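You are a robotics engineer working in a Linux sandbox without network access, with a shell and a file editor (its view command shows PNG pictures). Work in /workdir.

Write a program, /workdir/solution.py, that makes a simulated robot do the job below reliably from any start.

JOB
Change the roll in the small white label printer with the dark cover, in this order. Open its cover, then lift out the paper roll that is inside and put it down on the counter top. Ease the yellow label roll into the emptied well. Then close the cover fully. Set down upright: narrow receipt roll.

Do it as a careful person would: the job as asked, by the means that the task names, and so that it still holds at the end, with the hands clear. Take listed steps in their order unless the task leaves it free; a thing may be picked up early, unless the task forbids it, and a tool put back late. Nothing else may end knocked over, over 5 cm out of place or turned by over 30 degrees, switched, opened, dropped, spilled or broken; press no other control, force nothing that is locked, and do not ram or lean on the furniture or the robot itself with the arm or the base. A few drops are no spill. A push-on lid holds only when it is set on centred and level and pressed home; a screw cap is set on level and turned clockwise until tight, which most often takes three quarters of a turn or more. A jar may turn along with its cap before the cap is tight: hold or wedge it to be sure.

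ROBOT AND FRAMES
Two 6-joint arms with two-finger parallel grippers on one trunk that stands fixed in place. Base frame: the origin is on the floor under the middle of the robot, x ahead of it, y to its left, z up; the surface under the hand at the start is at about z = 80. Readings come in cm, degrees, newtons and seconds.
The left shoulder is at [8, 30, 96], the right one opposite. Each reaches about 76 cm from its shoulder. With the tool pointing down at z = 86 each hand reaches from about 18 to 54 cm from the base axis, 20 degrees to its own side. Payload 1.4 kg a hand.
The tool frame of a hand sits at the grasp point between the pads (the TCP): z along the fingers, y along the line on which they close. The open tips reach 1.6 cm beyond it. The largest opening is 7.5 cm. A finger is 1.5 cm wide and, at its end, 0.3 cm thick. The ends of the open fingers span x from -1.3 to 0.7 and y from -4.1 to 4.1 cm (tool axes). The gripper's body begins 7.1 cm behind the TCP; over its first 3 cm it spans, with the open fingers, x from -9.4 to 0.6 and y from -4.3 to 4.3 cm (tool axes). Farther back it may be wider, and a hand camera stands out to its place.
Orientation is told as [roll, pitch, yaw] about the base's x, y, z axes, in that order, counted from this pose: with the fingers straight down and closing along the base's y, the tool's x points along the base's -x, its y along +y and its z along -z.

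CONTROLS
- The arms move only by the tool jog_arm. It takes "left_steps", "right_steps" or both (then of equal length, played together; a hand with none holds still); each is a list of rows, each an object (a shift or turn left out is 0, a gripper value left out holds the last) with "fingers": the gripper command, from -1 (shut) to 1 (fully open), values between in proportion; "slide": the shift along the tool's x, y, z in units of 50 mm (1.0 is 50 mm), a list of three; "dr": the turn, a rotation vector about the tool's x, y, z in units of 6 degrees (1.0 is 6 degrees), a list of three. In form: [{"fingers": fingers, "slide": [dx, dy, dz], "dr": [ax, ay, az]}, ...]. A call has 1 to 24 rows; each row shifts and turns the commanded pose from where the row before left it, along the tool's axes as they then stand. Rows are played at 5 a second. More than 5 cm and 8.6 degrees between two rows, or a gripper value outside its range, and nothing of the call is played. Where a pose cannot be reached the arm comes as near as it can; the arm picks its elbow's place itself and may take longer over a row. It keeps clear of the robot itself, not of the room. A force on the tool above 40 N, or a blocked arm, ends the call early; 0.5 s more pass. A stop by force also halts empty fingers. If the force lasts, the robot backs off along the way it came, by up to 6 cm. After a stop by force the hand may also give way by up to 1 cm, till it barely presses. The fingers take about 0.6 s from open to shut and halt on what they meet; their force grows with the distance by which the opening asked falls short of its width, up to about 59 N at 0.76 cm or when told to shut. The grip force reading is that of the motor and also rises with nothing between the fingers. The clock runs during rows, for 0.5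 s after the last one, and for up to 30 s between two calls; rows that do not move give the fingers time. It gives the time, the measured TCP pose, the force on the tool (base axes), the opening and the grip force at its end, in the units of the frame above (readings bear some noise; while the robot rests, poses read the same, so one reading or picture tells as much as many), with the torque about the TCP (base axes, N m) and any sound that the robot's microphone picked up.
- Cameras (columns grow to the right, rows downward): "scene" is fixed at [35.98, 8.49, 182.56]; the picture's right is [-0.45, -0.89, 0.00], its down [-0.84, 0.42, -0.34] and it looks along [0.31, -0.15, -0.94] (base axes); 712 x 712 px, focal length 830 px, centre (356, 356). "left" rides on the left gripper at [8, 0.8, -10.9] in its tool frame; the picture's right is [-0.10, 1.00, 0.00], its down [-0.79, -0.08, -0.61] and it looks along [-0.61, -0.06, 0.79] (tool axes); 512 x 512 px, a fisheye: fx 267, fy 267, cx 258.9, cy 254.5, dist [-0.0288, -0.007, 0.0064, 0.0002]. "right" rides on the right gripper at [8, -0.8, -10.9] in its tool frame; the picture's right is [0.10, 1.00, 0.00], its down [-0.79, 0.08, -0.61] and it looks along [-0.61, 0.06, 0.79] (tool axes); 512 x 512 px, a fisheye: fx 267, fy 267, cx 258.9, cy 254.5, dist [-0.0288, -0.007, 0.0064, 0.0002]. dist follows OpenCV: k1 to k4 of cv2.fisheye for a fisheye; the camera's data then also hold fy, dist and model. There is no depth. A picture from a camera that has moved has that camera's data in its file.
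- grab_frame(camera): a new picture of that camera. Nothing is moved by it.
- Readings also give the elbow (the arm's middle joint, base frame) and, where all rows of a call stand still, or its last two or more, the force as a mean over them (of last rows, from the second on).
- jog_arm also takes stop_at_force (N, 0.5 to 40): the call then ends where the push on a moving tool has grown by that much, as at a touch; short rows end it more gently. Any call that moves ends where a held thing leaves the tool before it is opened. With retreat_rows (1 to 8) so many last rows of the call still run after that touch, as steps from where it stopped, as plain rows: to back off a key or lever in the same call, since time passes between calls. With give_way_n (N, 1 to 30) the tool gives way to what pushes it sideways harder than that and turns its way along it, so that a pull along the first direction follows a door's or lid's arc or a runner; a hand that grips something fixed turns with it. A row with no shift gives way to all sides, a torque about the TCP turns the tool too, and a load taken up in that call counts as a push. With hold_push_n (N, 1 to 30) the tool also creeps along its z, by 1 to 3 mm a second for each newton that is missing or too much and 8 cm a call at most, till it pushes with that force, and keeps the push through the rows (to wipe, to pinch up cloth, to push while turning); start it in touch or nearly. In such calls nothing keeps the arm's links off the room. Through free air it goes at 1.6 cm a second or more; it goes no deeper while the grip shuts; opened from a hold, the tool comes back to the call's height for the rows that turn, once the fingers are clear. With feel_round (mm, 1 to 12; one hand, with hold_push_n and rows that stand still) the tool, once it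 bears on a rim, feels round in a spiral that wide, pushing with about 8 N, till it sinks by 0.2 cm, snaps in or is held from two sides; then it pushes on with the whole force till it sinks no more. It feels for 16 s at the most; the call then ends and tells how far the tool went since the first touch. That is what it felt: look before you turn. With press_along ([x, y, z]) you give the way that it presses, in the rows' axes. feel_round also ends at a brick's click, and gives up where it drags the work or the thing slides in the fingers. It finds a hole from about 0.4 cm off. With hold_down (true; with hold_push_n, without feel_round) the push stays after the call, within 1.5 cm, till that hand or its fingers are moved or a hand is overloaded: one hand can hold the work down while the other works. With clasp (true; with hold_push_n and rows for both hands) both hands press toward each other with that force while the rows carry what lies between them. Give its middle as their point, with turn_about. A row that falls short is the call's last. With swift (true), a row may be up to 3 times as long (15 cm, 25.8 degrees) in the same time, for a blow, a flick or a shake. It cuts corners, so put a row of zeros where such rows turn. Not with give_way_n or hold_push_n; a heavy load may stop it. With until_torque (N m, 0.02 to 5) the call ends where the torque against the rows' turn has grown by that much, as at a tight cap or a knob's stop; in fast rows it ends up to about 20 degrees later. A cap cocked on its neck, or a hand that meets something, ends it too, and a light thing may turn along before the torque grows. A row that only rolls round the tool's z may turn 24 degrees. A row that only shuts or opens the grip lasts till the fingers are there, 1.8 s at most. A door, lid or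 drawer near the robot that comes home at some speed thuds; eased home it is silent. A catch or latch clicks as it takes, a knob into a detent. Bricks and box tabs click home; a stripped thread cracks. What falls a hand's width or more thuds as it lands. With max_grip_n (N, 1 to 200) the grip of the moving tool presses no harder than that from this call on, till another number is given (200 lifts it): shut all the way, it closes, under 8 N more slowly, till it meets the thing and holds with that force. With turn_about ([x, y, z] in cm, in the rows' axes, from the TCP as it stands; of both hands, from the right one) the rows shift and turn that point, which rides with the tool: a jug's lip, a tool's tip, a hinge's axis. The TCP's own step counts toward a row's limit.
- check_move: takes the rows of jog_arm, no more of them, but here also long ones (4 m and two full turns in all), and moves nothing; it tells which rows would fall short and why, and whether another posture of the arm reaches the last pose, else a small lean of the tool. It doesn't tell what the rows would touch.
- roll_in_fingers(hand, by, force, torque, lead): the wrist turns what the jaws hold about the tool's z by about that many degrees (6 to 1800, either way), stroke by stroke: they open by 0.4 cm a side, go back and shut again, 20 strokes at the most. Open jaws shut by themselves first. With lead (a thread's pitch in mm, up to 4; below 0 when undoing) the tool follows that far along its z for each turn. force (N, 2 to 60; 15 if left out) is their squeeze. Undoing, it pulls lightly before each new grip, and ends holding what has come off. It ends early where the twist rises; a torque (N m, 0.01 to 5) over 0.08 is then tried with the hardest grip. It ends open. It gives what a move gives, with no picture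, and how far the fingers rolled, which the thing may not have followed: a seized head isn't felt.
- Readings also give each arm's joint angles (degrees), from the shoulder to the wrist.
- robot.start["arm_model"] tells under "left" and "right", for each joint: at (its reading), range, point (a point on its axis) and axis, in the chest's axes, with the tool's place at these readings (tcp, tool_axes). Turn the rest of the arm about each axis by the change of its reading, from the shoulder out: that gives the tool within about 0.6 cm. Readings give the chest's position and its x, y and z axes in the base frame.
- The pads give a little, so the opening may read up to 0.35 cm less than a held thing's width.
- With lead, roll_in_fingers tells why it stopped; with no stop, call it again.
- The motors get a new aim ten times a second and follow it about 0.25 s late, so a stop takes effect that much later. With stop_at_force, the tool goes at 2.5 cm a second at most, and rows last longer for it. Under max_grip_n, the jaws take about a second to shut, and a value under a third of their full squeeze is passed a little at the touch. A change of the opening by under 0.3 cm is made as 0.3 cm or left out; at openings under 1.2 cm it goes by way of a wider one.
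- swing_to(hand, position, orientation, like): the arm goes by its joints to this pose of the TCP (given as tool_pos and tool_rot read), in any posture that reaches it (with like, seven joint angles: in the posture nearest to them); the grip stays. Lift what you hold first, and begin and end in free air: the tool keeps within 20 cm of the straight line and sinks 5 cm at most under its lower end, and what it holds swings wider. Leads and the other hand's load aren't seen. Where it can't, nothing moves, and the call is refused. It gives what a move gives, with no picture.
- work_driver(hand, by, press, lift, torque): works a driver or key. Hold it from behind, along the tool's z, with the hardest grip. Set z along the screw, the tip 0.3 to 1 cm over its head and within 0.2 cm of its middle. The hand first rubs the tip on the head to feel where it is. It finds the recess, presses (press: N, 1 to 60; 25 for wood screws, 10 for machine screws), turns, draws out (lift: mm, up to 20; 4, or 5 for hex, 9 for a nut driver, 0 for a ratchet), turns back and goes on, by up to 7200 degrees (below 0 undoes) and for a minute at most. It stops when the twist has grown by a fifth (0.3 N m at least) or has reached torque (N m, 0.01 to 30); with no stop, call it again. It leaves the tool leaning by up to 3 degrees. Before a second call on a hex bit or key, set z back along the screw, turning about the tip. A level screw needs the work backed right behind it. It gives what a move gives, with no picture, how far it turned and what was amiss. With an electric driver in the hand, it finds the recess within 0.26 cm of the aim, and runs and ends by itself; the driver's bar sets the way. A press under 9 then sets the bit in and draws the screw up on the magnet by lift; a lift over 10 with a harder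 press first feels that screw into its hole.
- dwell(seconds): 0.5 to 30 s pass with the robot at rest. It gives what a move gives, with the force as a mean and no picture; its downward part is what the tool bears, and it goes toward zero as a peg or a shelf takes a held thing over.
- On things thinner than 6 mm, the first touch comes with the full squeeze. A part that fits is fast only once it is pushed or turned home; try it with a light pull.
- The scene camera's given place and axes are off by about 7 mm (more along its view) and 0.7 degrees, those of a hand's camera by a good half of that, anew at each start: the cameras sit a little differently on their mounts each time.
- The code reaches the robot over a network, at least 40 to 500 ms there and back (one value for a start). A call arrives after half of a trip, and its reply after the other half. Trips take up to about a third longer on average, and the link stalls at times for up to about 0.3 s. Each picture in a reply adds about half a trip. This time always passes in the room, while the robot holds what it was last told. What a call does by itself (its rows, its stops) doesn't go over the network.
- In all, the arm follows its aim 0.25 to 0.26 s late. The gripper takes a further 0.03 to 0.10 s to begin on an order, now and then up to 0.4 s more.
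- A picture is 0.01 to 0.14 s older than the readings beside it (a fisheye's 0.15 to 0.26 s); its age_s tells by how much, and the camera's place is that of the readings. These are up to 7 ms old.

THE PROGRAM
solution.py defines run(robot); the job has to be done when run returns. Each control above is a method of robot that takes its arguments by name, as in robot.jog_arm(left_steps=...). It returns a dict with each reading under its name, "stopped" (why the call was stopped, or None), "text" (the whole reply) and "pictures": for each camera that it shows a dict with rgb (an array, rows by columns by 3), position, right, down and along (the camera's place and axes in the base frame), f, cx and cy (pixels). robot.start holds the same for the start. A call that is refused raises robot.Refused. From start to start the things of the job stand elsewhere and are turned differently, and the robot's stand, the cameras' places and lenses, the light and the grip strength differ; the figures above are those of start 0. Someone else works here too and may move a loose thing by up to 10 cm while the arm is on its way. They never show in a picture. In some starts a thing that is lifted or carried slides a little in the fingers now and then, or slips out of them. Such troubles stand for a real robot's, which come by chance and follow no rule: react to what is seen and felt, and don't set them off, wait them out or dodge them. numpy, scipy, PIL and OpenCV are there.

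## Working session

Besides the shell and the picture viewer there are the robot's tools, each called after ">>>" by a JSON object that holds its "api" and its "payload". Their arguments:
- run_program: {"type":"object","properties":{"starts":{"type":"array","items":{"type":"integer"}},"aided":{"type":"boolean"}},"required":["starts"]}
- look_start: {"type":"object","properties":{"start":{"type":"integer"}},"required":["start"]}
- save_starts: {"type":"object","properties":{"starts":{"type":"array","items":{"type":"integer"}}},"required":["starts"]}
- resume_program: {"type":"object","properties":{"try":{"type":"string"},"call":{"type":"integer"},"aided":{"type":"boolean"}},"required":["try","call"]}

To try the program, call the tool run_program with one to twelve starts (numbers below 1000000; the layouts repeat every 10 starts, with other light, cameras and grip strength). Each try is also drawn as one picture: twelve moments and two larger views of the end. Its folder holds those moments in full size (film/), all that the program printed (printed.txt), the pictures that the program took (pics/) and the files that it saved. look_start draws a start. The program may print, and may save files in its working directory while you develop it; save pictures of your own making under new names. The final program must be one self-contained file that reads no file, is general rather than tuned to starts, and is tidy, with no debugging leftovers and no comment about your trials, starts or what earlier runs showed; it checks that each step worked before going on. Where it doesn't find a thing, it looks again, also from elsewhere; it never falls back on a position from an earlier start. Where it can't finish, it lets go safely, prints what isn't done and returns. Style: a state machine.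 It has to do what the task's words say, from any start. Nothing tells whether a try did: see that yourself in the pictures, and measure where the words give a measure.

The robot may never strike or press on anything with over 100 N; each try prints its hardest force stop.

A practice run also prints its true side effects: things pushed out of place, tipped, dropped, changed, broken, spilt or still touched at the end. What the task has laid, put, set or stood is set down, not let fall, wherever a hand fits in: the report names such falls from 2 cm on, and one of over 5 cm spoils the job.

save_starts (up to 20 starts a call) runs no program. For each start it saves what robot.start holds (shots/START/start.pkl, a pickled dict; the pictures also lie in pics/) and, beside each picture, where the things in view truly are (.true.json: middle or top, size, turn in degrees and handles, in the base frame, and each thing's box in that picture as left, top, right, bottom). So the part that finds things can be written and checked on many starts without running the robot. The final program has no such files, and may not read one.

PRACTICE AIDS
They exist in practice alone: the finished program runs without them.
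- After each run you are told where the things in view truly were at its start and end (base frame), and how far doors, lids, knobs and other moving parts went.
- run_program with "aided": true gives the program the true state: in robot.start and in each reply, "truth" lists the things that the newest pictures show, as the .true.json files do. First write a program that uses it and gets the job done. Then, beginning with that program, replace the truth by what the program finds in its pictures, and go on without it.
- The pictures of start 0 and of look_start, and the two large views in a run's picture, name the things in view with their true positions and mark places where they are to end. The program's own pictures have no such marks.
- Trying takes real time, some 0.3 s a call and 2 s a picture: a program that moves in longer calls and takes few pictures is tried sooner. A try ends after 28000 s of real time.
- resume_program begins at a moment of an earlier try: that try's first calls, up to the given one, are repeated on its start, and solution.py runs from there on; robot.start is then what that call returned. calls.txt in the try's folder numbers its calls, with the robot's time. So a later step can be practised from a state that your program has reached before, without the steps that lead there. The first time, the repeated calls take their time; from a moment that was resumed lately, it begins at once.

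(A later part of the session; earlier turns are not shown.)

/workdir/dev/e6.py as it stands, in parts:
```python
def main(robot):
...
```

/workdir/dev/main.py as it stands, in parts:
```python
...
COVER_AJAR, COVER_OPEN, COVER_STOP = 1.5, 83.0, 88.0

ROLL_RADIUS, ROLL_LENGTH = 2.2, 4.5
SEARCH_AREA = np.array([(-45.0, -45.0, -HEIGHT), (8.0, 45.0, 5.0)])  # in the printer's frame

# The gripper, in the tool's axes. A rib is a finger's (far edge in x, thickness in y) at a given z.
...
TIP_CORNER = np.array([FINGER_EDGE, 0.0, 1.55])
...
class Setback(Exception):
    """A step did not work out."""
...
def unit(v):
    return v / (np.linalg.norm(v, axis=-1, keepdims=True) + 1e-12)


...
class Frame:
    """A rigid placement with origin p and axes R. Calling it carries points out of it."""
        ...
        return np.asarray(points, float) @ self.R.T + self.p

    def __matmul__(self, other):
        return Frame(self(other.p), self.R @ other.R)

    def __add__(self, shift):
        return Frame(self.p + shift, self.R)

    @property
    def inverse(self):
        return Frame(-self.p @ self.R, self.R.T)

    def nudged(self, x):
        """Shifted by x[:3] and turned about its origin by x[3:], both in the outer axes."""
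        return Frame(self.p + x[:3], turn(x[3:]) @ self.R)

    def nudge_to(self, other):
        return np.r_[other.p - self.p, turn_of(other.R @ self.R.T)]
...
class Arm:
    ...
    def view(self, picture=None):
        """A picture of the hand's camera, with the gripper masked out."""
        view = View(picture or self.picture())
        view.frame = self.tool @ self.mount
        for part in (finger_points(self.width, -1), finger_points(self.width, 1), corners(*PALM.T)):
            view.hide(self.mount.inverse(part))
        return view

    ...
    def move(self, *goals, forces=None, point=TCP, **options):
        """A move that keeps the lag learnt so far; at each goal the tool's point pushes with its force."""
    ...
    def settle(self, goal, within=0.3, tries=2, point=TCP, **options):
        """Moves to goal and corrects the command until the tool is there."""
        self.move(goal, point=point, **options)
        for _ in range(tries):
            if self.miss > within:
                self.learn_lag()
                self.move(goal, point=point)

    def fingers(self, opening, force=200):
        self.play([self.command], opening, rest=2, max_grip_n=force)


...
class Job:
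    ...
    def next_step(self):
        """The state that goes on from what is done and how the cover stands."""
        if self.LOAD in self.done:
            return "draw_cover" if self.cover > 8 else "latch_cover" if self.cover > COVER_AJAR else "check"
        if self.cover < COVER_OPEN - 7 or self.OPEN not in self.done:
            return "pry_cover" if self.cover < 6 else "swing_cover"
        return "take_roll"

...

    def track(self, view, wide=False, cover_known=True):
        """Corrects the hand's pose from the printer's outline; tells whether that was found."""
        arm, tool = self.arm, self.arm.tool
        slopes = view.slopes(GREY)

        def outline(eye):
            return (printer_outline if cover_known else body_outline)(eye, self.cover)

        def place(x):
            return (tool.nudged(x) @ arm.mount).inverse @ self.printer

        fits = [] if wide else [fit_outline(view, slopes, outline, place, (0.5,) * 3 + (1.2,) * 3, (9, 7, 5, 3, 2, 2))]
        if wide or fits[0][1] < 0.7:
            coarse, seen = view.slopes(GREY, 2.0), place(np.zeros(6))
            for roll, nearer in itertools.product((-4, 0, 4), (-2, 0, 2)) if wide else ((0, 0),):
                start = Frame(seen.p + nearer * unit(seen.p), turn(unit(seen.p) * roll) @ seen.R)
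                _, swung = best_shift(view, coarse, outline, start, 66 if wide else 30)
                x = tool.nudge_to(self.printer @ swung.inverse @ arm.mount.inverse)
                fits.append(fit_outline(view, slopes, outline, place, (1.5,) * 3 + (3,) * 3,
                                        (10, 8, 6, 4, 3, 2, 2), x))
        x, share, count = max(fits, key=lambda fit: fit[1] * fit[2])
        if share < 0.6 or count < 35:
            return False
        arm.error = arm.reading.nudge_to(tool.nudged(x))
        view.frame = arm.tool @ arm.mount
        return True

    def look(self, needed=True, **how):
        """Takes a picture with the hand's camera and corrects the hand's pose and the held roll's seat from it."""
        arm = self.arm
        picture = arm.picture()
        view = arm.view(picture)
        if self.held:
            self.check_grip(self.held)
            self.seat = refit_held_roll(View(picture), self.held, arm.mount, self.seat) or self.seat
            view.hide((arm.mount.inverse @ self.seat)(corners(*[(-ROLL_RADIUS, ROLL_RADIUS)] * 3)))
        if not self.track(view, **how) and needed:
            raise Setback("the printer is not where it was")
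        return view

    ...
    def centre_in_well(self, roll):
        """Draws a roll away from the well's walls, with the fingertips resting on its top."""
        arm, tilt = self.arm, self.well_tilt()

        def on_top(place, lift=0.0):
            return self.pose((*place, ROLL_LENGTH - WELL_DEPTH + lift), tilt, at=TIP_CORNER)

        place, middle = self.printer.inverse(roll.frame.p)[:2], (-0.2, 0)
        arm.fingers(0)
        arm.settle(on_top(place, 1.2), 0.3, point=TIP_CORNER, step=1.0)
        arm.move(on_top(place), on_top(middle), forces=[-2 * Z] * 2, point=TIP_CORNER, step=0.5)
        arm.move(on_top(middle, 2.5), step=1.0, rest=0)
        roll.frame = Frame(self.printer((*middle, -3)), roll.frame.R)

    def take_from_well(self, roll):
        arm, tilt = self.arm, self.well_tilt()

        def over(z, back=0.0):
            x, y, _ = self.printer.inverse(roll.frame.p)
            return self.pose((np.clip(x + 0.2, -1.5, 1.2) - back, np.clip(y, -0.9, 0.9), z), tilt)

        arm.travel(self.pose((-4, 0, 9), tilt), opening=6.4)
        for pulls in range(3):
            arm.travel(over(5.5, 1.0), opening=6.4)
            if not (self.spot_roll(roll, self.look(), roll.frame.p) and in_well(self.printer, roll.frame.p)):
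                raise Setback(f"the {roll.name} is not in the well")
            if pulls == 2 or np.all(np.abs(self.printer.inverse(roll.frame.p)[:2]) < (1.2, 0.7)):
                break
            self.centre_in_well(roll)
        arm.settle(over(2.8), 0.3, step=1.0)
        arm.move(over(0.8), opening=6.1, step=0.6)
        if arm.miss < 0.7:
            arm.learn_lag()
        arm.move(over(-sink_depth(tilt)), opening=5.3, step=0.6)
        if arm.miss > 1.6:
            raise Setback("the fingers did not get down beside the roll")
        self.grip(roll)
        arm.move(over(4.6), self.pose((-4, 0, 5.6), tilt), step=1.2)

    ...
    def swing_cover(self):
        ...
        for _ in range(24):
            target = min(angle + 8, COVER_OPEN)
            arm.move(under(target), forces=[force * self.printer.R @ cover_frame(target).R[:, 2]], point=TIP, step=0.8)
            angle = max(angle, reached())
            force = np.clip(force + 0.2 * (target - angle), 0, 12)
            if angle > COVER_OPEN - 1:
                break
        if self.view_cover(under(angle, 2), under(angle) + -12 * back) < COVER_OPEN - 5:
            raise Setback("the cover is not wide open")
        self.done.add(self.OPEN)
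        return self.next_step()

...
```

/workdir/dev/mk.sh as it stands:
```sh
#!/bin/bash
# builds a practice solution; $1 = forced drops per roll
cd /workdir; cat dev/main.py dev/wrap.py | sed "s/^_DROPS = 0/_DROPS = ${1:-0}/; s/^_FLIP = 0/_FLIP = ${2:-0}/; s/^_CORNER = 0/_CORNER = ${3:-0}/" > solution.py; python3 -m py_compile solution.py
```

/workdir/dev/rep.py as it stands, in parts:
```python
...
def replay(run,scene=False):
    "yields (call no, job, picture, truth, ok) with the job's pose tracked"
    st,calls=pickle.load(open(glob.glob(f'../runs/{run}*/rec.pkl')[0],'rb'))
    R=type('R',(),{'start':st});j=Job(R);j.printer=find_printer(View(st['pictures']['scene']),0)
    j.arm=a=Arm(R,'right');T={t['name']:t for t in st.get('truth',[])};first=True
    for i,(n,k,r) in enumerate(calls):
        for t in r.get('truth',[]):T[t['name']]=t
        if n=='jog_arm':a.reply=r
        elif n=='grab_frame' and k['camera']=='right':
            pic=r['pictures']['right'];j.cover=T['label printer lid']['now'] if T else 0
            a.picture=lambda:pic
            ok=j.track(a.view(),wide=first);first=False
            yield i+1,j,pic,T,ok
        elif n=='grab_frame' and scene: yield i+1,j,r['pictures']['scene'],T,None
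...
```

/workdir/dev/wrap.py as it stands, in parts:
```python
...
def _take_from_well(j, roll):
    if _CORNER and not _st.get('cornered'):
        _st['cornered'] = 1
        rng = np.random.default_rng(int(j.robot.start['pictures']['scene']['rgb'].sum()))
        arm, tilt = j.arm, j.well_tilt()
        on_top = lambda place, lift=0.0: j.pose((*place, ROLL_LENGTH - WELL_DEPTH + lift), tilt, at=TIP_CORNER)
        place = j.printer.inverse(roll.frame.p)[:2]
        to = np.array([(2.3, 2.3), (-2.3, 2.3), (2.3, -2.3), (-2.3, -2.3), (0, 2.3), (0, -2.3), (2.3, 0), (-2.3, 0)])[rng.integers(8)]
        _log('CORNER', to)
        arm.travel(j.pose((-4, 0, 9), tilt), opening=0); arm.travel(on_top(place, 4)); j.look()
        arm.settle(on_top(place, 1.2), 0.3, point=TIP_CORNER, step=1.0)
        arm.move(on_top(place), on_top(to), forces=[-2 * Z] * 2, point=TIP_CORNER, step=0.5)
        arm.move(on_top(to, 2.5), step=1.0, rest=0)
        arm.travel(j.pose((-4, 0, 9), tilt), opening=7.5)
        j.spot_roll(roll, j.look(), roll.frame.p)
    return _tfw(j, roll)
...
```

```bash
cd /workdir && sed -n '/CORNER/,/== stand_roll/p' runs/022_start22/out.txt | cut -c1-170; sed -n '/CORNER/,/== stand_roll/p' runs/022_start24/out.txt | cut -c1-170 | grep -v track | sed -n 6,26p
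```

```text
CORNER [2.3 2.3]
    mv 34 tcp [-4.1 -0.3 8.9] tilt 56 miss [0.1 0.3 0.1] dev [-0.0 -0.3 0.4] lag [0.0 0.0 0.0] w 0.0 F [-8 -3 -2] 
    mv 35 tcp [-0.9 0.2 5.3] tilt 59 miss [0.1 -0.1 -0.3] dev [-0.4 0.2 0.5] lag [0.0 0.0 0.0] w 0.0 F [-10  -3  -1] 
  track 36 True 0.79/92 [-1.1 0.4 -0.9 0.4 2.5 -1.8]
    mv 37 tcp [-0.9 -0.0 1.3] tilt 56 miss [0.1 0.1 0.9] dev [-0.3 0.0 -0.2] lag [0.0 0.0 0.0] w 0.0 F [7 3 1] 
    mv 38 tcp [-0.7 0.1 3.4] tilt 57 miss [-0.1 -0.1 -1.3] dev [0.1 0.0 1.1] lag [0.1 0.0 0.7] w 0.0 F [5 1 1] 
    mv 39 tcp [-0.8 0.0 1.9] tilt 56 miss [0.0 -0.0 0.2] dev [-0.2 -0.0 0.8] lag [0.1 0.0 -0.3] w 0.0 F [-7 -2  1] 
    mv 40 tcp [1.2 1.9 0.5] tilt 61 miss [0.0 0.4 0.4] dev [0.6 -0.3 2.5] lag [0.1 0.0 -0.3] w 0.0 F [-10  -4   1] 
    mv 41 tcp [1.3 2.1 3.3] tilt 63 miss [0.1 0.2 0.1] dev [-0.1 -0.3 -0.5] lag [0.1 0.0 -0.3] w 0.0 F [-6 -3 -2] 
    mv 42 tcp [-4.0 0.1 8.8] tilt 56 miss [0.0 -0.1 0.2] dev [0.1 0.3 -0.9] lag [0.0 0.0 0.0] w 7.49 F [ 1  1 -1] 
  track 43 True 0.86/142 [-1.1 0.4 -1.0 0.3 2.2 -1.7]
  spot 43 old roll hand True 1.00/36 [2.3 1.3 -2.7] up true [2.2 1.2 -2.8] tilt 0
    mv 44 tcp [-4.2 0.0 9.0] tilt 56 miss [0.2 -0.0 -0.0] dev [-0.2 0.1 0.3] lag [0.0 0.0 0.0] w 6.41 F [-2 -1  0] 
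    mv 45 tcp [0.2 1.1 6.2] tilt 63 miss [-0.0 -0.2 -0.7] dev [-0.3 0.4 0.9] lag [0.0 0.0 0.0] w 6.41 F [3 1 0] 
  track 46 True 0.79/98 [-1.1 0.4 -1.1 0.5 2.4 -1.3]
  spot 46 old roll hand True 1.00/36 [2.3 1.3 -2.7] up true [2.2 1.2 -2.8] tilt 0
    mv 47 tcp [0.2 1.0 5.1] tilt 62 miss [-0.0 -0.1 0.4] dev [-0.3 0.3 -0.1] lag [0.0 0.0 0.0] w 0.0 F [-4 -1 -1] 
    mv 48 tcp [1.4 1.5 2.6] tilt 63 miss [-0.1 -0.2 -0.5] dev [-0.1 0.2 0.7] lag [0.0 0.0 0.0] w 0.0 F [-10  -4  -1] 
    mv 49 tcp [1.0 1.2 0.7] tilt 61 miss [0.3 0.1 1.3] dev [-0.0 0.3 -0.1] lag [-0.1 -0.2 -0.4] w 0.0 F [-3 -1 -1] 
    mv 50 tcp [1.4 1.3 3.2] tilt 63 miss [-0.1 0.0 -1.2] dev [0.0 0.2 1.0] lag [0.2 -0.1 0.6] w 0.0 F [-11  -4  -1] 
    mv 51 tcp [-1.4 -0.1 0.6] tilt 55 miss [0.3 0.1 0.3] dev [0.6 0.4 1.0] lag [0.2 -0.1 0.6] w 0.0 F [-4 -1 -1] 
    mv 52 tcp [-1.2 0.0 3.9] tilt 56 miss [0.1 -0.0 -0.4] dev [-0.2 0.2 0.3] lag [0.2 -0.1 0.6] w 0.0 F [-14  -6  -3] 
  centred true [2.1 1.5 -2.8] tilt 0
    mv 53 tcp [-1.0 0.0 5.2] tilt 58 miss [-0.0 -0.0 0.3] dev [-0.1 0.0 -0.9] lag [0.0 0.0 0.0] w 6.44 F [10  3  1] 
  track 54 True 0.77/98 [-1.1 0.2 -1.1 0.4 2.5 -1.8]
  spot 54 old roll hand True 1.00/11 [2.2 1.5 -2.7] up true [2.1 1.5 -2.8] tilt 0
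    mv 55 tcp [-1.0 -0.3 5.2] tilt 58 miss [0.0 0.3 0.3] dev [-0.1 0.0 -0.9] lag [0.0 0.0 0.0] w 0.0 F [8 3 1] 
    mv 56 tcp [1.1 1.4 2.8] tilt 63 miss [0.0 0.0 -0.8] dev [-0.2 -0.2 0.9] lag [0.0 0.0 0.0] w 0.0 F [-1  0  1] 
    mv 57 tcp [1.1 1.4 1.8] tilt 62 miss [0.1 0.1 0.3] dev [-0.0 -0.1 0.8] lag [0.0 0.0 -0.6] w 0.0 F [-9 -4 -1] 
    mv 58 tcp [1.4 1.5 2.2] tilt 63 miss [-0.3 -0.1 -0.1] dev [0.1 -0.2 0.0] lag [0.1 0.1 -0.4] w 0.0 F [ 7  2 -1] 
    mv 59 tcp [-1.0 0.3 0.6] tilt 56 miss [-0.1 -0.3 0.3] dev [1.1 0.6 2.1] lag [0.1 0.1 -0.4] w 0.0 F [8 3 3] 
    mv 60 tcp [-1.2 0.1 3.6] tilt 56 miss [0.1 -0.1 -0.1] dev [-0.1 0.2 1.1] lag [0.1 0.1 -0.4] w 0.0 F [-11  -4  -2] 
  centred true [0.4 1.0 -2.8] tilt 0
    mv 61 tcp [-0.8 0.1 5.0] tilt 58 miss [-0.2 -0.1 0.5] dev [0.0 0.2 -1.4] lag [0.0 0.0 0.0] w 6.44 F [9 4 0] 
  track 62 True 0.75/96 [-1.2 0.2 -1.1 0.4 2.5 -1.6]
  spot 62 old roll hand True 1.00/32 [0.5 0.9 -2.7] up true [0.4 1.0 -2.8] tilt 0
    mv 63 tcp [0.7 0.9 2.7] tilt 62 miss [0.0 0.0 0.1] dev [-0.0 -0.1 0.6] lag [0.0 0.0 0.0] w 6.44 F [ 1 -1  2] 
    mv 64 tcp [0.7 0.8 1.4] tilt 61 miss [0.0 0.1 -0.6] dev [0.1 -0.0 1.2] lag [0.0 0.0 0.0] w 6.16 F [-2  0  2] 
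    mv 65 tcp [0.6 0.9 -0.8] tilt 58 miss [0.0 0.0 -0.5] dev [0.1 -0.0 1.6] lag [0.0 0.0 -0.5] w 5.44 F [-13  -5   0] 
    mv 66 tcp [0.8 1.0 -1.0] tilt 58 miss [-0.2 -0.1 -0.3] dev [0.3 0.1 1.4] lag [0.0 0.0 -0.5] w 4.25 F [6 2 2] 
    mv 67 tcp [-4.5 -0.2 4.0] tilt 54 miss [0.5 0.1 1.6] dev [-0.2 -0.3 -1.3] lag [0.0 0.0 -0.5] w 4.25 F [10  4  2] true [-4.7 -0.4 2.2] tilt 5
== stand_roll 67 t 106.7 P[72.0,-15.0,85.5]/0.0 W[67.3,-11.0,93.2]/5 Y[42.8,-16.3,82.2]/0 lid 84.0
    mv 38 tcp [-3.1 -2.3 3.1] tilt 49 miss [0.1 0.0 0.4] dev [-0.0 0.2 -1.0] lag [0.0 0.0 0.0] w 0.0 F [-1  1 -2] 
    mv 39 tcp [-4.1 -0.0 8.6] tilt 50 miss [0.1 0.0 0.4] dev [0.1 -0.1 -1.0] lag [0.0 0.0 0.0] w 7.46 F [-4 -2 -4] 
  spot 40 old roll hand True 0.89/32 [-2.1 -1.8 -2.7] up true [-2.2 -1.8 -2.8] tilt 0
    mv 41 tcp [-4.0 -0.1 8.8] tilt 50 miss [0.0 0.1 0.2] dev [0.1 -0.2 -0.4] lag [0.0 0.0 0.0] w 6.37 F [4 1 1] 
    mv 42 tcp [-2.4 -0.9 5.7] tilt 50 miss [-0.1 -0.0 -0.2] dev [-0.0 0.1 0.8] lag [0.0 0.0 0.0] w 6.37 F [-2  0  1] 
  spot 43 old roll hand True 1.00/32 [-2.1 -1.8 -2.7] up true [-2.2 -1.8 -2.8] tilt 0
    mv 44 tcp [-2.5 -0.6 5.7] tilt 50 miss [-0.0 -0.3 -0.2] dev [-0.0 0.1 0.8] lag [0.0 0.0 0.0] w 0.0 F [-2  0  0] 
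    mv 45 tcp [-2.7 -1.7 2.4] tilt 50 miss [-0.1 -0.1 -0.2] dev [0.1 0.2 0.8] lag [0.0 0.0 0.0] w 0.0 F [-2  1  0] 
    mv 46 tcp [-1.2 -0.4 0.7] tilt 49 miss [0.3 0.4 0.3] dev [0.8 -0.2 1.6] lag [0.0 0.0 0.0] w 0.0 F [-5 -3  1] 
    mv 47 tcp [-1.1 -0.1 3.0] tilt 49 miss [0.1 0.1 0.5] dev [-0.0 -0.2 -1.2] lag [0.0 0.0 0.0] w 0.0 F [-1  0 -2] 
  centred true [-0.5 -1.1 -2.8] tilt 0
    mv 48 tcp [-1.0 -0.2 5.1] tilt 50 miss [0.0 0.2 0.4] dev [0.0 -0.1 -1.0] lag [0.0 0.0 0.0] w 6.37 F [ 0  0 -3] 
  spot 49 old roll hand True 1.00/32 [-0.5 -1.0 -2.7] up true [-0.5 -1.1 -2.8] tilt 0
    mv 50 tcp [-1.0 -0.4 5.1] tilt 49 miss [-0.0 0.4 0.4] dev [0.0 -0.1 -0.9] lag [0.0 0.0 0.0] w 0.0 F [ 2  1 -1] 
    mv 51 tcp [-1.2 -0.9 2.0] tilt 50 miss [-0.0 -0.2 0.2] dev [-0.1 0.2 -0.4] lag [0.0 0.0 0.0] w 0.0 F [8 2 0] 
    mv 52 tcp [-1.3 -0.5 0.6] tilt 49 miss [0.3 0.5 0.5] dev [0.7 -0.4 1.5] lag [0.0 0.0 0.0] w 0.0 F [-6 -3  0] 
    mv 53 tcp [-1.1 -0.1 2.9] tilt 49 miss [0.1 0.1 0.6] dev [-0.0 -0.3 -1.2] lag [0.0 0.0 0.0] w 0.0 F [ 0  0 -3] 
  centred true [-0.7 -0.8 -2.8] tilt 0
    mv 54 tcp [-1.2 -0.2 5.2] tilt 50 miss [0.2 0.2 0.3] dev [-0.1 -0.2 -0.9] lag [0.0 0.0 0.0] w 6.34 F [-4 -1 -4] 
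  spot 55 old roll hand True 1.00/32 [-0.6 -0.9 -2.7] up true [-0.7 -0.8 -2.8] tilt 0
    mv 56 tcp [-0.3 -0.7 3.0] tilt 51 miss [-0.1 -0.1 -0.2] dev [0.0 0.2 0.9] lag [0.0 0.0 0.0] w 6.34 F [0 1 3] 
```

```bash
cd /workdir && python3 - <<'E'
s=open('dev/main.py').read()
old=s[s.index('        if self.cover < COVER_OPEN - 7 or self.OPEN not in self.done:'):s.index('    @property\n    def due')]
new='''        if self.cover < COVER_OPEN - (7 if self.OPEN in self.done else 5):
            return "pry_cover" if self.cover < 6 else "swing_cover"
        self.done.add(self.OPEN)
        return "take_roll"

'''
s=s.replace(old,new)
s=s.replace('''            raise Setback("the cover is not wide open")
        self.done.add(self.OPEN)
''','''            raise Setback("the cover is not wide open")
''')
s=s.replace('def track(self, view, wide=False, cover_known=True):','def track(self, view, wide, cover_known):')
s=s.replace('def look(self, needed=True, **how):','def look(self, needed=True, wide=False, cover_known=True):')
s=s.replace('''        if not self.track(view, **how) and needed:
            raise Setback("the printer is not where it was")
''','''        found = not wide and self.track(view, False, cover_known)
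        if needed and not (found or self.track(view, True, cover_known)):
            raise Setback("the printer is not where it was")
''')
old=s[s.index('        place, middle = self.printer.inverse(roll.frame.p)[:2], (-0.2, 0)'):s.index('    def take_from_well')]
new='''        place = self.printer.inverse(roll.frame.p)[:2]
        beyond = -CORE_PLAY * unit(place)
        arm.fingers(0)
        arm.settle(on_top(place, 1.2), 0.3, point=TIP_CORNER, step=1.0)
        for target in (place, beyond):
            arm.move(on_top(target), forces=[-2 * Z], point=TIP_CORNER, step=0.5)
        arm.move(on_top(beyond / 2, 2.5), step=1.0, rest=0)
        roll.frame = Frame(self.printer(-3 * Z), roll.frame.R)

'''
s=s.replace(old,new)
s=s.replace('"""Draws a roll away from the well\'s walls, with the fingertips resting on its top."""','"""Draws a roll away from the well\'s walls, with a corner of the fingertips in its core."""')
s=s.replace('ROLL_RADIUS, ROLL_LENGTH = 2.2, 4.5\n','ROLL_RADIUS, ROLL_LENGTH = 2.2, 4.5\nCORE_PLAY = 0.8  # how far the fingertips travel in a core before the roll follows\n')
open('dev/main.py','w').write(s)
s=open('dev/rep.py').read()
s=s.replace("j.track(a.view(),wide=first)","j.track(a.view(),first,True)")
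open('dev/rep.py','w').write(s)
s=open('dev/wrap.py').read()
s=s.replace("to = np.array([(2.3, 2.3), (-2.3, 2.3), (2.3, -2.3), (-2.3, -2.3), (0, 2.3), (0, -2.3), (2.3, 0), (-2.3, 0)])[rng.integers(8)]","to = 1.3 * np.array([(2.3, 2.3), (-2.3, 2.3), (2.3, -2.3), (-2.3, -2.3), (0, 2.3), (0, -2.3), (2.3, 0), (-2.3, 0)])[rng.integers(8)]")
open('dev/wrap.py','w').write(s)
E
dev/mk.sh 0 0 1; grep -n "self.look(wide" dev/main.py
```

```text
1101:        self.look(wide=True, cover_known=False)
```

>>> {"api": "run_program", "payload": {"starts": [32,23,29,12], "aided": true}}

```text
start 32: the program ran to its end; ended at 341 s after 234 calls; force stops 0; side effects: none; picture: runs/023_start32/film.png
truly, at the start (base frame, cm): label printer lid middle [70.6, -10.6, 92.2], turned to -0.0 degrees (shut 0.0, open 79.0); narrow receipt roll middle [72.0, -10.6, 88.2], turned 90.0 degrees; sales counter top top [64.5, 30.0, 80.0], turned -90.0 degrees; yellow label roll middle [42.8, -16.3, 82.2], turned -121.0 degrees; bundle of void invoices middle [43.5, 42.0, 80.3], turned -90.0 degrees; fresh ribbon cassette middle [40.5, -54.0, 81.4], turned -90.0 degrees; label printer print key middle [65.8, -21.4, 91.7], slid to -0.0 (shut 0.0, open 0.4); label printer middle [72.0, -15.0, 85.5], turned -90.0 degrees; sales counter third upper drawer middle [47.9, -3.5, 61.9], slid to 0.0 (shut 0.0, open 28.5); label printer power switch middle [77.5, -22.9, 91.5], turned to -7.0 degrees (shut -7.0, open 7.0); receipt printer lid middle [76.1, 16.9, 90.2], turned to -0.0 degrees (shut 0.0, open 79.0); wad of banknotes middle [42.5, 68.0, 80.5], turned -90.0 degrees; receipt printer print key middle [72.3, 7.1, 89.7], slid to -0.0 (shut 0.0, open 0.4); uv note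 checker power switch middle [79.7, 33.0, 94.5], turned to -7.0 degrees (shut -7.0, open 7.0); dot matrix invoice printer lid middle [75.8, -47.8, 95.0], turned to -0.0 degrees (shut 0.0, open 79.0); banknote counter start key middle [69.3, 57.6, 95.7], slid to -0.0 (shut 0.0, open 0.4)
truly, at the end (base frame, cm): label printer lid middle [70.6, -10.6, 92.5], turned to 2.5 degrees (shut 0.0, open 79.0); narrow receipt roll middle [51.9, 1.6, 82.2], turned 106.0 degrees; sales counter top top [64.5, 30.0, 80.0], turned -90.0 degrees; yellow label roll middle [72.0, -10.5, 88.2], turned -147.0 degrees; label printer print key middle [65.8, -21.4, 91.8], slid to -0.0 (shut 0.0, open 0.4); bundle of void invoices middle [43.5, 42.0, 80.3], turned -90.0 degrees; label printer power switch middle [77.5, -22.9, 91.5], turned to -7.0 degrees (shut -7.0, open 7.0); label printer middle [72.0, -15.0, 85.5], turned -90.0 degrees; receipt printer print key middle [72.3, 7.1, 89.7], slid to -0.0 (shut 0.0, open 0.4); receipt printer power switch middle [82.0, 5.6, 89.5], turned to -7.0 degrees (shut -7.0, open 7.0); label printer cord middle [89.6, -21.3, 83.7]; dot matrix invoice printer lid middle [75.8, -47.8, 95.0], turned to -0.0 degrees (shut 0.0, open 79.0); label printer plug middle [97.6, -21.0, 93.0], turned -90.0 degrees; receipt printer lid middle [76.1, 16.9, 90.2], turned to -0.0 degrees (shut 0.0, open 79.0); receipt printer middle [77.5, 13.0, 84.5], turned -90.0 degrees; wad of banknotes middle [42.5, 68.0, 80.5], turned -90.0 degrees
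truly, parts that move: label printer lid turns from 0 (shut) to 79 (open) degrees: -0 at the start, -0 to 83.2 on the way, 2.5 at the end; label printer print key slides from 0 (shut) to 4 (open) mm: -0 at the start, -0 to -0 on the way, -0 at the end; sales counter third upper drawer slides from 0 (shut) to 285 (open) mm: 0 at the start, 0 to 0 on the way, 0 at the end; label printer power switch turns from -7 (shut) to 7 (open) degrees: -7 at the start, -7 to -7 on the way, -7 at the end; receipt printer lid turns from 0 (shut) to 79 (open) degrees: -0 at the start, -0 to -0 on the way, -0 at the end; receipt printer print key slides from 0 (shut) to 4 (open) mm: -0 at the start, -0 to -0 on the way, -0 at the end; uv note checker power switch turns from -7 (shut) to 7 (open) degrees: -7 at the start, -7 to -7 on the way, -7 at the end; dot matrix invoice printer lid turns from 0 (shut) to 79 (open) degrees: -0 at the start, -0 to -0 on the way, -0 at the end
latch_cover: the move was cut short (stopped in row 4 (right hand): the arm was blocked (hand on something outside); the commanded pose is now the measured one)
latch_cover: the move was cut short (stopped in row 4 (right hand): the arm was blocked (hand on something outside); the commanded pose is now the measured one)
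latch_cover: the move was cut short (stopped in row 5 (right hand): the arm was blocked (hand on something outside); the commanded pose is now the measured one)
latch_cover: the move was cut short (stopped in row 4 (right hand): the arm was blocked (hand on something outside); the commanded pose is now the measured one)
latch_cover: the move was cut short (stopped in row 5 (right hand): the arm was blocked (hand on something outside); the commanded pose is now the measured one)
latch_cover: the move was cut short (stopped in row 5 (right hand): the arm was blocked (hand on something outside); the commanded pose is now the measured one)
latch_cover: the move was cut short (stopped in row 4 (right hand): the arm was blocked (hand on something outside); the commanded pose is now the measured one)
latch_cover: the move was cut short (stopped in row 4 (right hand): the arm was blocked (hand on something outside); the commanded pose is now the measured one)
Not done: close the cover

start 23: the program ran to its end; ended at 190 s after 115 calls; force stops 0; side effects: none; picture: runs/023_start23/film.png
truly, at the start (base frame, cm): label printer lid middle [60.6, -20.6, 92.2], turned to -0.0 degrees (shut 0.0, open 79.0); narrow receipt roll middle [62.0, -20.6, 88.2], turned 90.0 degrees; sales counter top top [54.5, 20.0, 80.0], turned -90.0 degrees; yellow label roll middle [40.5, -19.1, 82.2], turned -112.0 degrees; label printer well top [62.0, -20.6, 86.0], turned -90.0 degrees; bundle of void invoices middle [33.5, 32.0, 80.3], turned -90.0 degrees; label printer print key middle [55.8, -31.4, 91.7], slid to -0.0 (shut 0.0, open 0.4); label printer middle [62.0, -25.0, 85.5], turned -90.0 degrees; banknote counter start key middle [59.3, 47.6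, 95.7], slid to -0.0 (shut 0.0, open 0.4); label printer power switch middle [67.5, -32.9, 91.5], turned to -7.0 degrees (shut -7.0, open 7.0); wad of banknotes middle [32.5, 58.0, 80.5], turned -90.0 degrees; uv note checker middle [66.8, 30.0, 87.0], turned -90.0 degrees; uv note checker power switch middle [69.7, 23.0, 94.5], turned to -7.0 degrees (shut -7.0, open 7.0); sales counter third upper drawer middle [37.9, -13.5, 61.9], slid to 0.0 (shut 0.0, open 28.5); receipt printer lid middle [66.1, 6.9, 90.2], turned to -0.0 degrees (shut 0.0, open 79.0); receipt printer print key middle [62.3, -2.9, 89.7], slid to -0.0 (shut 0.0, open 0.4)
truly, at the end (base frame, cm): label printer lid middle [60.6, -20.6, 92.2], turned to -0.0 degrees (shut 0.0, open 79.0); narrow receipt roll middle [42.2, 1.7, 82.2], turned 145.0 degrees; sales counter top top [54.5, 20.0, 80.0], turned -90.0 degrees; yellow label roll middle [62.5, -20.5, 88.2], turned -131.0 degrees; label printer well top [62.0, -20.6, 86.0], turned -90.0 degrees; bundle of void invoices middle [33.5, 32.0, 80.3], turned -90.0 degrees; receipt printer print key middle [62.3, -2.9, 89.7], slid to -0.0 (shut 0.0, open 0.4); receipt printer lid middle [66.1, 6.9, 90.2], turned to -0.0 degrees (shut 0.0, open 79.0); banknote counter start key middle [59.3, 47.6, 95.7], slid to -0.0 (shut 0.0, open 0.4); receipt printer middle [67.5, 3.0, 84.5], turned -90.0 degrees; wad of banknotes middle [32.5, 58.0, 80.5], turned -90.0 degrees; uv note checker middle [66.8, 30.0, 87.0], turned -90.0 degrees; uv note checker power switch middle [69.7, 23.0, 94.5], turned to -7.0 degrees (shut -7.0, open 7.0); receipt printer power switch middle [72.0, -4.4, 89.5], turned to -7.0 degrees (shut -7.0, open 7.0); label printer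 middle [62.0, -25.0, 85.5], turned -90.0 degrees; label printer print key middle [55.8, -31.4, 91.8], slid to -0.0 (shut 0.0, open 0.4)
truly, parts that move: label printer lid turns from 0 (shut) to 79 (open) degrees: -0 at the start, -0 to 83.9 on the way, -0 at the end; label printer print key slides from 0 (shut) to 4 (open) mm: -0 at the start, -0 to -0 on the way, -0 at the end; banknote counter start key slides from 0 (shut) to 4 (open) mm: -0 at the start, -0 to -0 on the way, -0 at the end; label printer power switch turns from -7 (shut) to 7 (open) degrees: -7 at the start, -7 to -7 on the way, -7 at the end; uv note checker power switch turns from -7 (shut) to 7 (open) degrees: -7 at the start, -7 to -7 on the way, -7 at the end; sales counter third upper drawer slides from 0 (shut) to 285 (open) mm: 0 at the start, 0 to 0 on the way, 0 at the end; receipt printer lid turns from 0 (shut) to 79 (open) degrees: -0 at the start, -0 to -0 on the way, -0 at the end; receipt printer print key slides from 0 (shut) to 4 (open) mm: -0 at the start, -0 to -0 on the way, -0 at the end
The roll is changed and the cover is shut.

start 29: the program ran to its end; ended at 204 s after 114 calls; force stops 0; side effects: none; picture: runs/023_start29/film.png
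truly, at the start (base frame, cm): label printer lid middle [60.6, -25.6, 92.2], turned to -0.0 degrees (shut 0.0, open 79.0); narrow receipt roll middle [62.0, -25.6, 88.2], turned 90.0 degrees; sales counter top top [54.5, 15.0, 80.0], turned -90.0 degrees; yellow label roll middle [46.4, -19.1, 82.2], turned -130.0 degrees; label printer well top [62.0, -25.6, 86.0], turned -90.0 degrees; bundle of void invoices middle [33.5, 27.0, 80.3], turned -90.0 degrees; label printer print key middle [55.8, -36.4, 91.7], slid to -0.0 (shut 0.0, open 0.4); label printer middle [62.0, -30.0, 85.5], turned -90.0 degrees; banknote counter start key middle [59.3, 42.6, 95.7], slid to -0.0 (shut 0.0, open 0.4); wad of banknotes middle [32.5, 53.0, 80.5], turned -90.0 degrees; label printer power switch middle [67.5, -37.9, 91.5], turned to -7.0 degrees (shut -7.0, open 7.0); uv note checker middle [66.8, 25.0, 87.0], turned -90.0 degrees; receipt printer print key middle [62.3, -7.9, 89.7], slid to -0.0 (shut 0.0, open 0.4); uv note checker power switch middle [69.7, 18.0, 94.5], turned to -7.0 degrees (shut -7.0, open 7.0); banknote counter middle [67.5, 53.0, 90.5], turned -90.0 degrees; banknote counter power switch middle [75.0, 41.1, 95.5], turned to -7.0 degrees (shut -7.0, open 7.0)
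truly, at the end (base frame, cm): label printer lid middle [60.6, -25.6, 92.2], turned to -0.0 degrees (shut 0.0, open 79.0); narrow receipt roll middle [42.6, 0.7, 82.2], turned 137.0 degrees; sales counter top top [54.5, 15.0, 80.0], turned -90.0 degrees; yellow label roll middle [62.4, -25.6, 88.2], turned -146.0 degrees; label printer well top [62.0, -25.5, 86.0], turned -90.0 degrees; bundle of void invoices middle [33.5, 27.0, 80.3], turned -90.0 degrees; receipt printer print key middle [62.3, -7.9, 89.7], slid to -0.0 (shut 0.0, open 0.4); banknote counter start key middle [59.3, 42.6, 95.7], slid to -0.0 (shut 0.0, open 0.4); receipt printer lid middle [66.1, 1.9, 90.2], turned to -0.0 degrees (shut 0.0, open 79.0); wad of banknotes middle [32.5, 53.0, 80.5], turned -90.0 degrees; receipt printer middle [67.5, -2.0, 84.5], turned -90.0 degrees; uv note checker middle [66.8, 25.0, 87.0], turned -90.0 degrees; uv note checker power switch middle [69.7, 18.0, 94.5], turned to -7.0 degrees (shut -7.0, open 7.0); receipt printer power switch middle [72.0, -9.4, 89.5], turned to -7.0 degrees (shut -7.0, open 7.0); banknote counter middle [67.5, 53.0, 90.5], turned -90.0 degrees; banknote counter power switch middle [75.0, 41.1, 95.5], turned to -7.0 degrees (shut -7.0, open 7.0)
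truly, parts that move: label printer lid turns from 0 (shut) to 79 (open) degrees: -0 at the start, -0 to 84.1 on the way, -0 at the end; label printer print key slides from 0 (shut) to 4 (open) mm: -0 at the start, -0 to -0 on the way, -0 at the end; banknote counter start key slides from 0 (shut) to 4 (open) mm: -0 at the start, -0 to -0 on the way, -0 at the end; label printer power switch turns from -7 (shut) to 7 (open) degrees: -7 at the start, -7 to -7 on the way, -7 at the end; receipt printer print key slides from 0 (shut) to 4 (open) mm: -0 at the start, -0 to -0 on the way, -0 at the end; uv note checker power switch turns from -7 (shut) to 7 (open) degrees: -7 at the start, -7 to -7 on the way, -7 at the end; banknote counter power switch turns from -7 (shut) to 7 (open) degrees: -7 at the start, -7 to -7 on the way, -7 at the end; receipt printer power switch turns from -7 (shut) to 7 (open) degrees: -7 at the start, -7 to -7 on the way, -7 at the end
The roll is changed and the cover is shut.

start 12: the program ran to its end; ended at 188 s after 133 calls; force stops 0; side effects: none; picture: runs/023_start12/film.png
truly, at the start (base frame, cm): label printer lid middle [70.6, -10.6, 92.2], turned to -0.0 degrees (shut 0.0, open 79.0); narrow receipt roll middle [72.0, -10.6, 88.2], turned 90.0 degrees; sales counter top top [64.5, 30.0, 80.0], turned -90.0 degrees; yellow label roll middle [42.8, -16.3, 82.2], turned -121.0 degrees; bundle of void invoices middle [43.5, 42.0, 80.3], turned -90.0 degrees; fresh ribbon cassette middle [40.5, -54.0, 81.4], turned -90.0 degrees; label printer print key middle [65.8, -21.4, 91.7], slid to -0.0 (shut 0.0, open 0.4); label printer middle [72.0, -15.0, 85.5], turned -90.0 degrees; sales counter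 third upper drawer middle [47.9, -3.5, 61.9], slid to 0.0 (shut 0.0, open 28.5); label printer power switch middle [77.5, -22.9, 91.5], turned to -7.0 degrees (shut -7.0, open 7.0); receipt printer lid middle [76.1, 16.9, 90.2], turned to -0.0 degrees (shut 0.0, open 79.0); wad of banknotes middle [42.5, 68.0, 80.5], turned -90.0 degrees; receipt printer print key middle [72.3, 7.1, 89.7], slid to -0.0 (shut 0.0, open 0.4); uv note checker power switch middle [79.7, 33.0, 94.5], turned to -7.0 degrees (shut -7.0, open 7.0); dot matrix invoice printer lid middle [75.8, -47.8, 95.0], turned to -0.0 degrees (shut 0.0, open 79.0); banknote counter start key middle [69.3, 57.6, 95.7], slid to -0.0 (shut 0.0, open 0.4)
truly, at the end (base frame, cm): label printer lid middle [70.6, -10.6, 92.2], turned to -0.0 degrees (shut 0.0, open 79.0); narrow receipt roll middle [55.4, -0.4, 82.2], turned 131.0 degrees; sales counter top top [64.5, 30.0, 80.0], turned -90.0 degrees; yellow label roll middle [72.1, -10.6, 88.2], turned -154.0 degrees; bundle of void invoices middle [43.5, 42.0, 80.3], turned -90.0 degrees; receipt printer print key middle [72.3, 7.1, 89.7], slid to -0.0 (shut 0.0, open 0.4); label printer print key middle [65.8, -21.4, 91.8], slid to -0.0 (shut 0.0, open 0.4); label printer middle [72.0, -15.0, 85.5], turned -90.0 degrees; receipt printer lid middle [76.1, 16.9, 90.2], turned to -0.0 degrees (shut 0.0, open 79.0); receipt printer power switch middle [82.0, 5.6, 89.5], turned to -7.0 degrees (shut -7.0, open 7.0); receipt printer middle [77.5, 13.0, 84.5], turned -90.0 degrees; label printer power switch middle [77.5, -22.9, 91.5], turned to -7.0 degrees (shut -7.0, open 7.0); sales counter third upper drawer middle [47.9, -3.5, 61.9], slid to 0.0 (shut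 0.0, open 28.5); wad of banknotes middle [42.5, 68.0, 80.5], turned -90.0 degrees; uv note checker power switch middle [79.7, 33.0, 94.5], turned to -7.0 degrees (shut -7.0, open 7.0); banknote counter start key middle [69.3, 57.6, 95.7], slid to -0.0 (shut 0.0, open 0.4)
truly, parts that move: label printer lid turns from 0 (shut) to 79 (open) degrees: -0 at the start, -0 to 83.4 on the way, -0 at the end; label printer print key slides from 0 (shut) to 4 (open) mm: -0 at the start, -0 to -0 on the way, -0 at the end; sales counter third upper drawer slides from 0 (shut) to 285 (open) mm: 0 at the start, 0 to 0 on the way, 0 at the end; label printer power switch turns from -7 (shut) to 7 (open) degrees: -7 at the start, -7 to -7 on the way, -7 at the end; receipt printer lid turns from 0 (shut) to 79 (open) degrees: -0 at the start, -0 to -0 on the way, -0 at the end; receipt printer print key slides from 0 (shut) to 4 (open) mm: -0 at the start, -0 to -0 on the way, -0 at the end; uv note checker power switch turns from -7 (shut) to 7 (open) degrees: -7 at the start, -7 to -7 on the way, -7 at the end; dot matrix invoice printer lid turns from 0 (shut) to 79 (open) degrees: -0 at the start, -0 to -0 on the way, -0 at the end
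latch_cover: the move was cut short (stopped in row 4 (right hand): the arm was blocked (hand on something outside); the commanded pose is now the measured one)
The roll is changed and the cover is shut.
```

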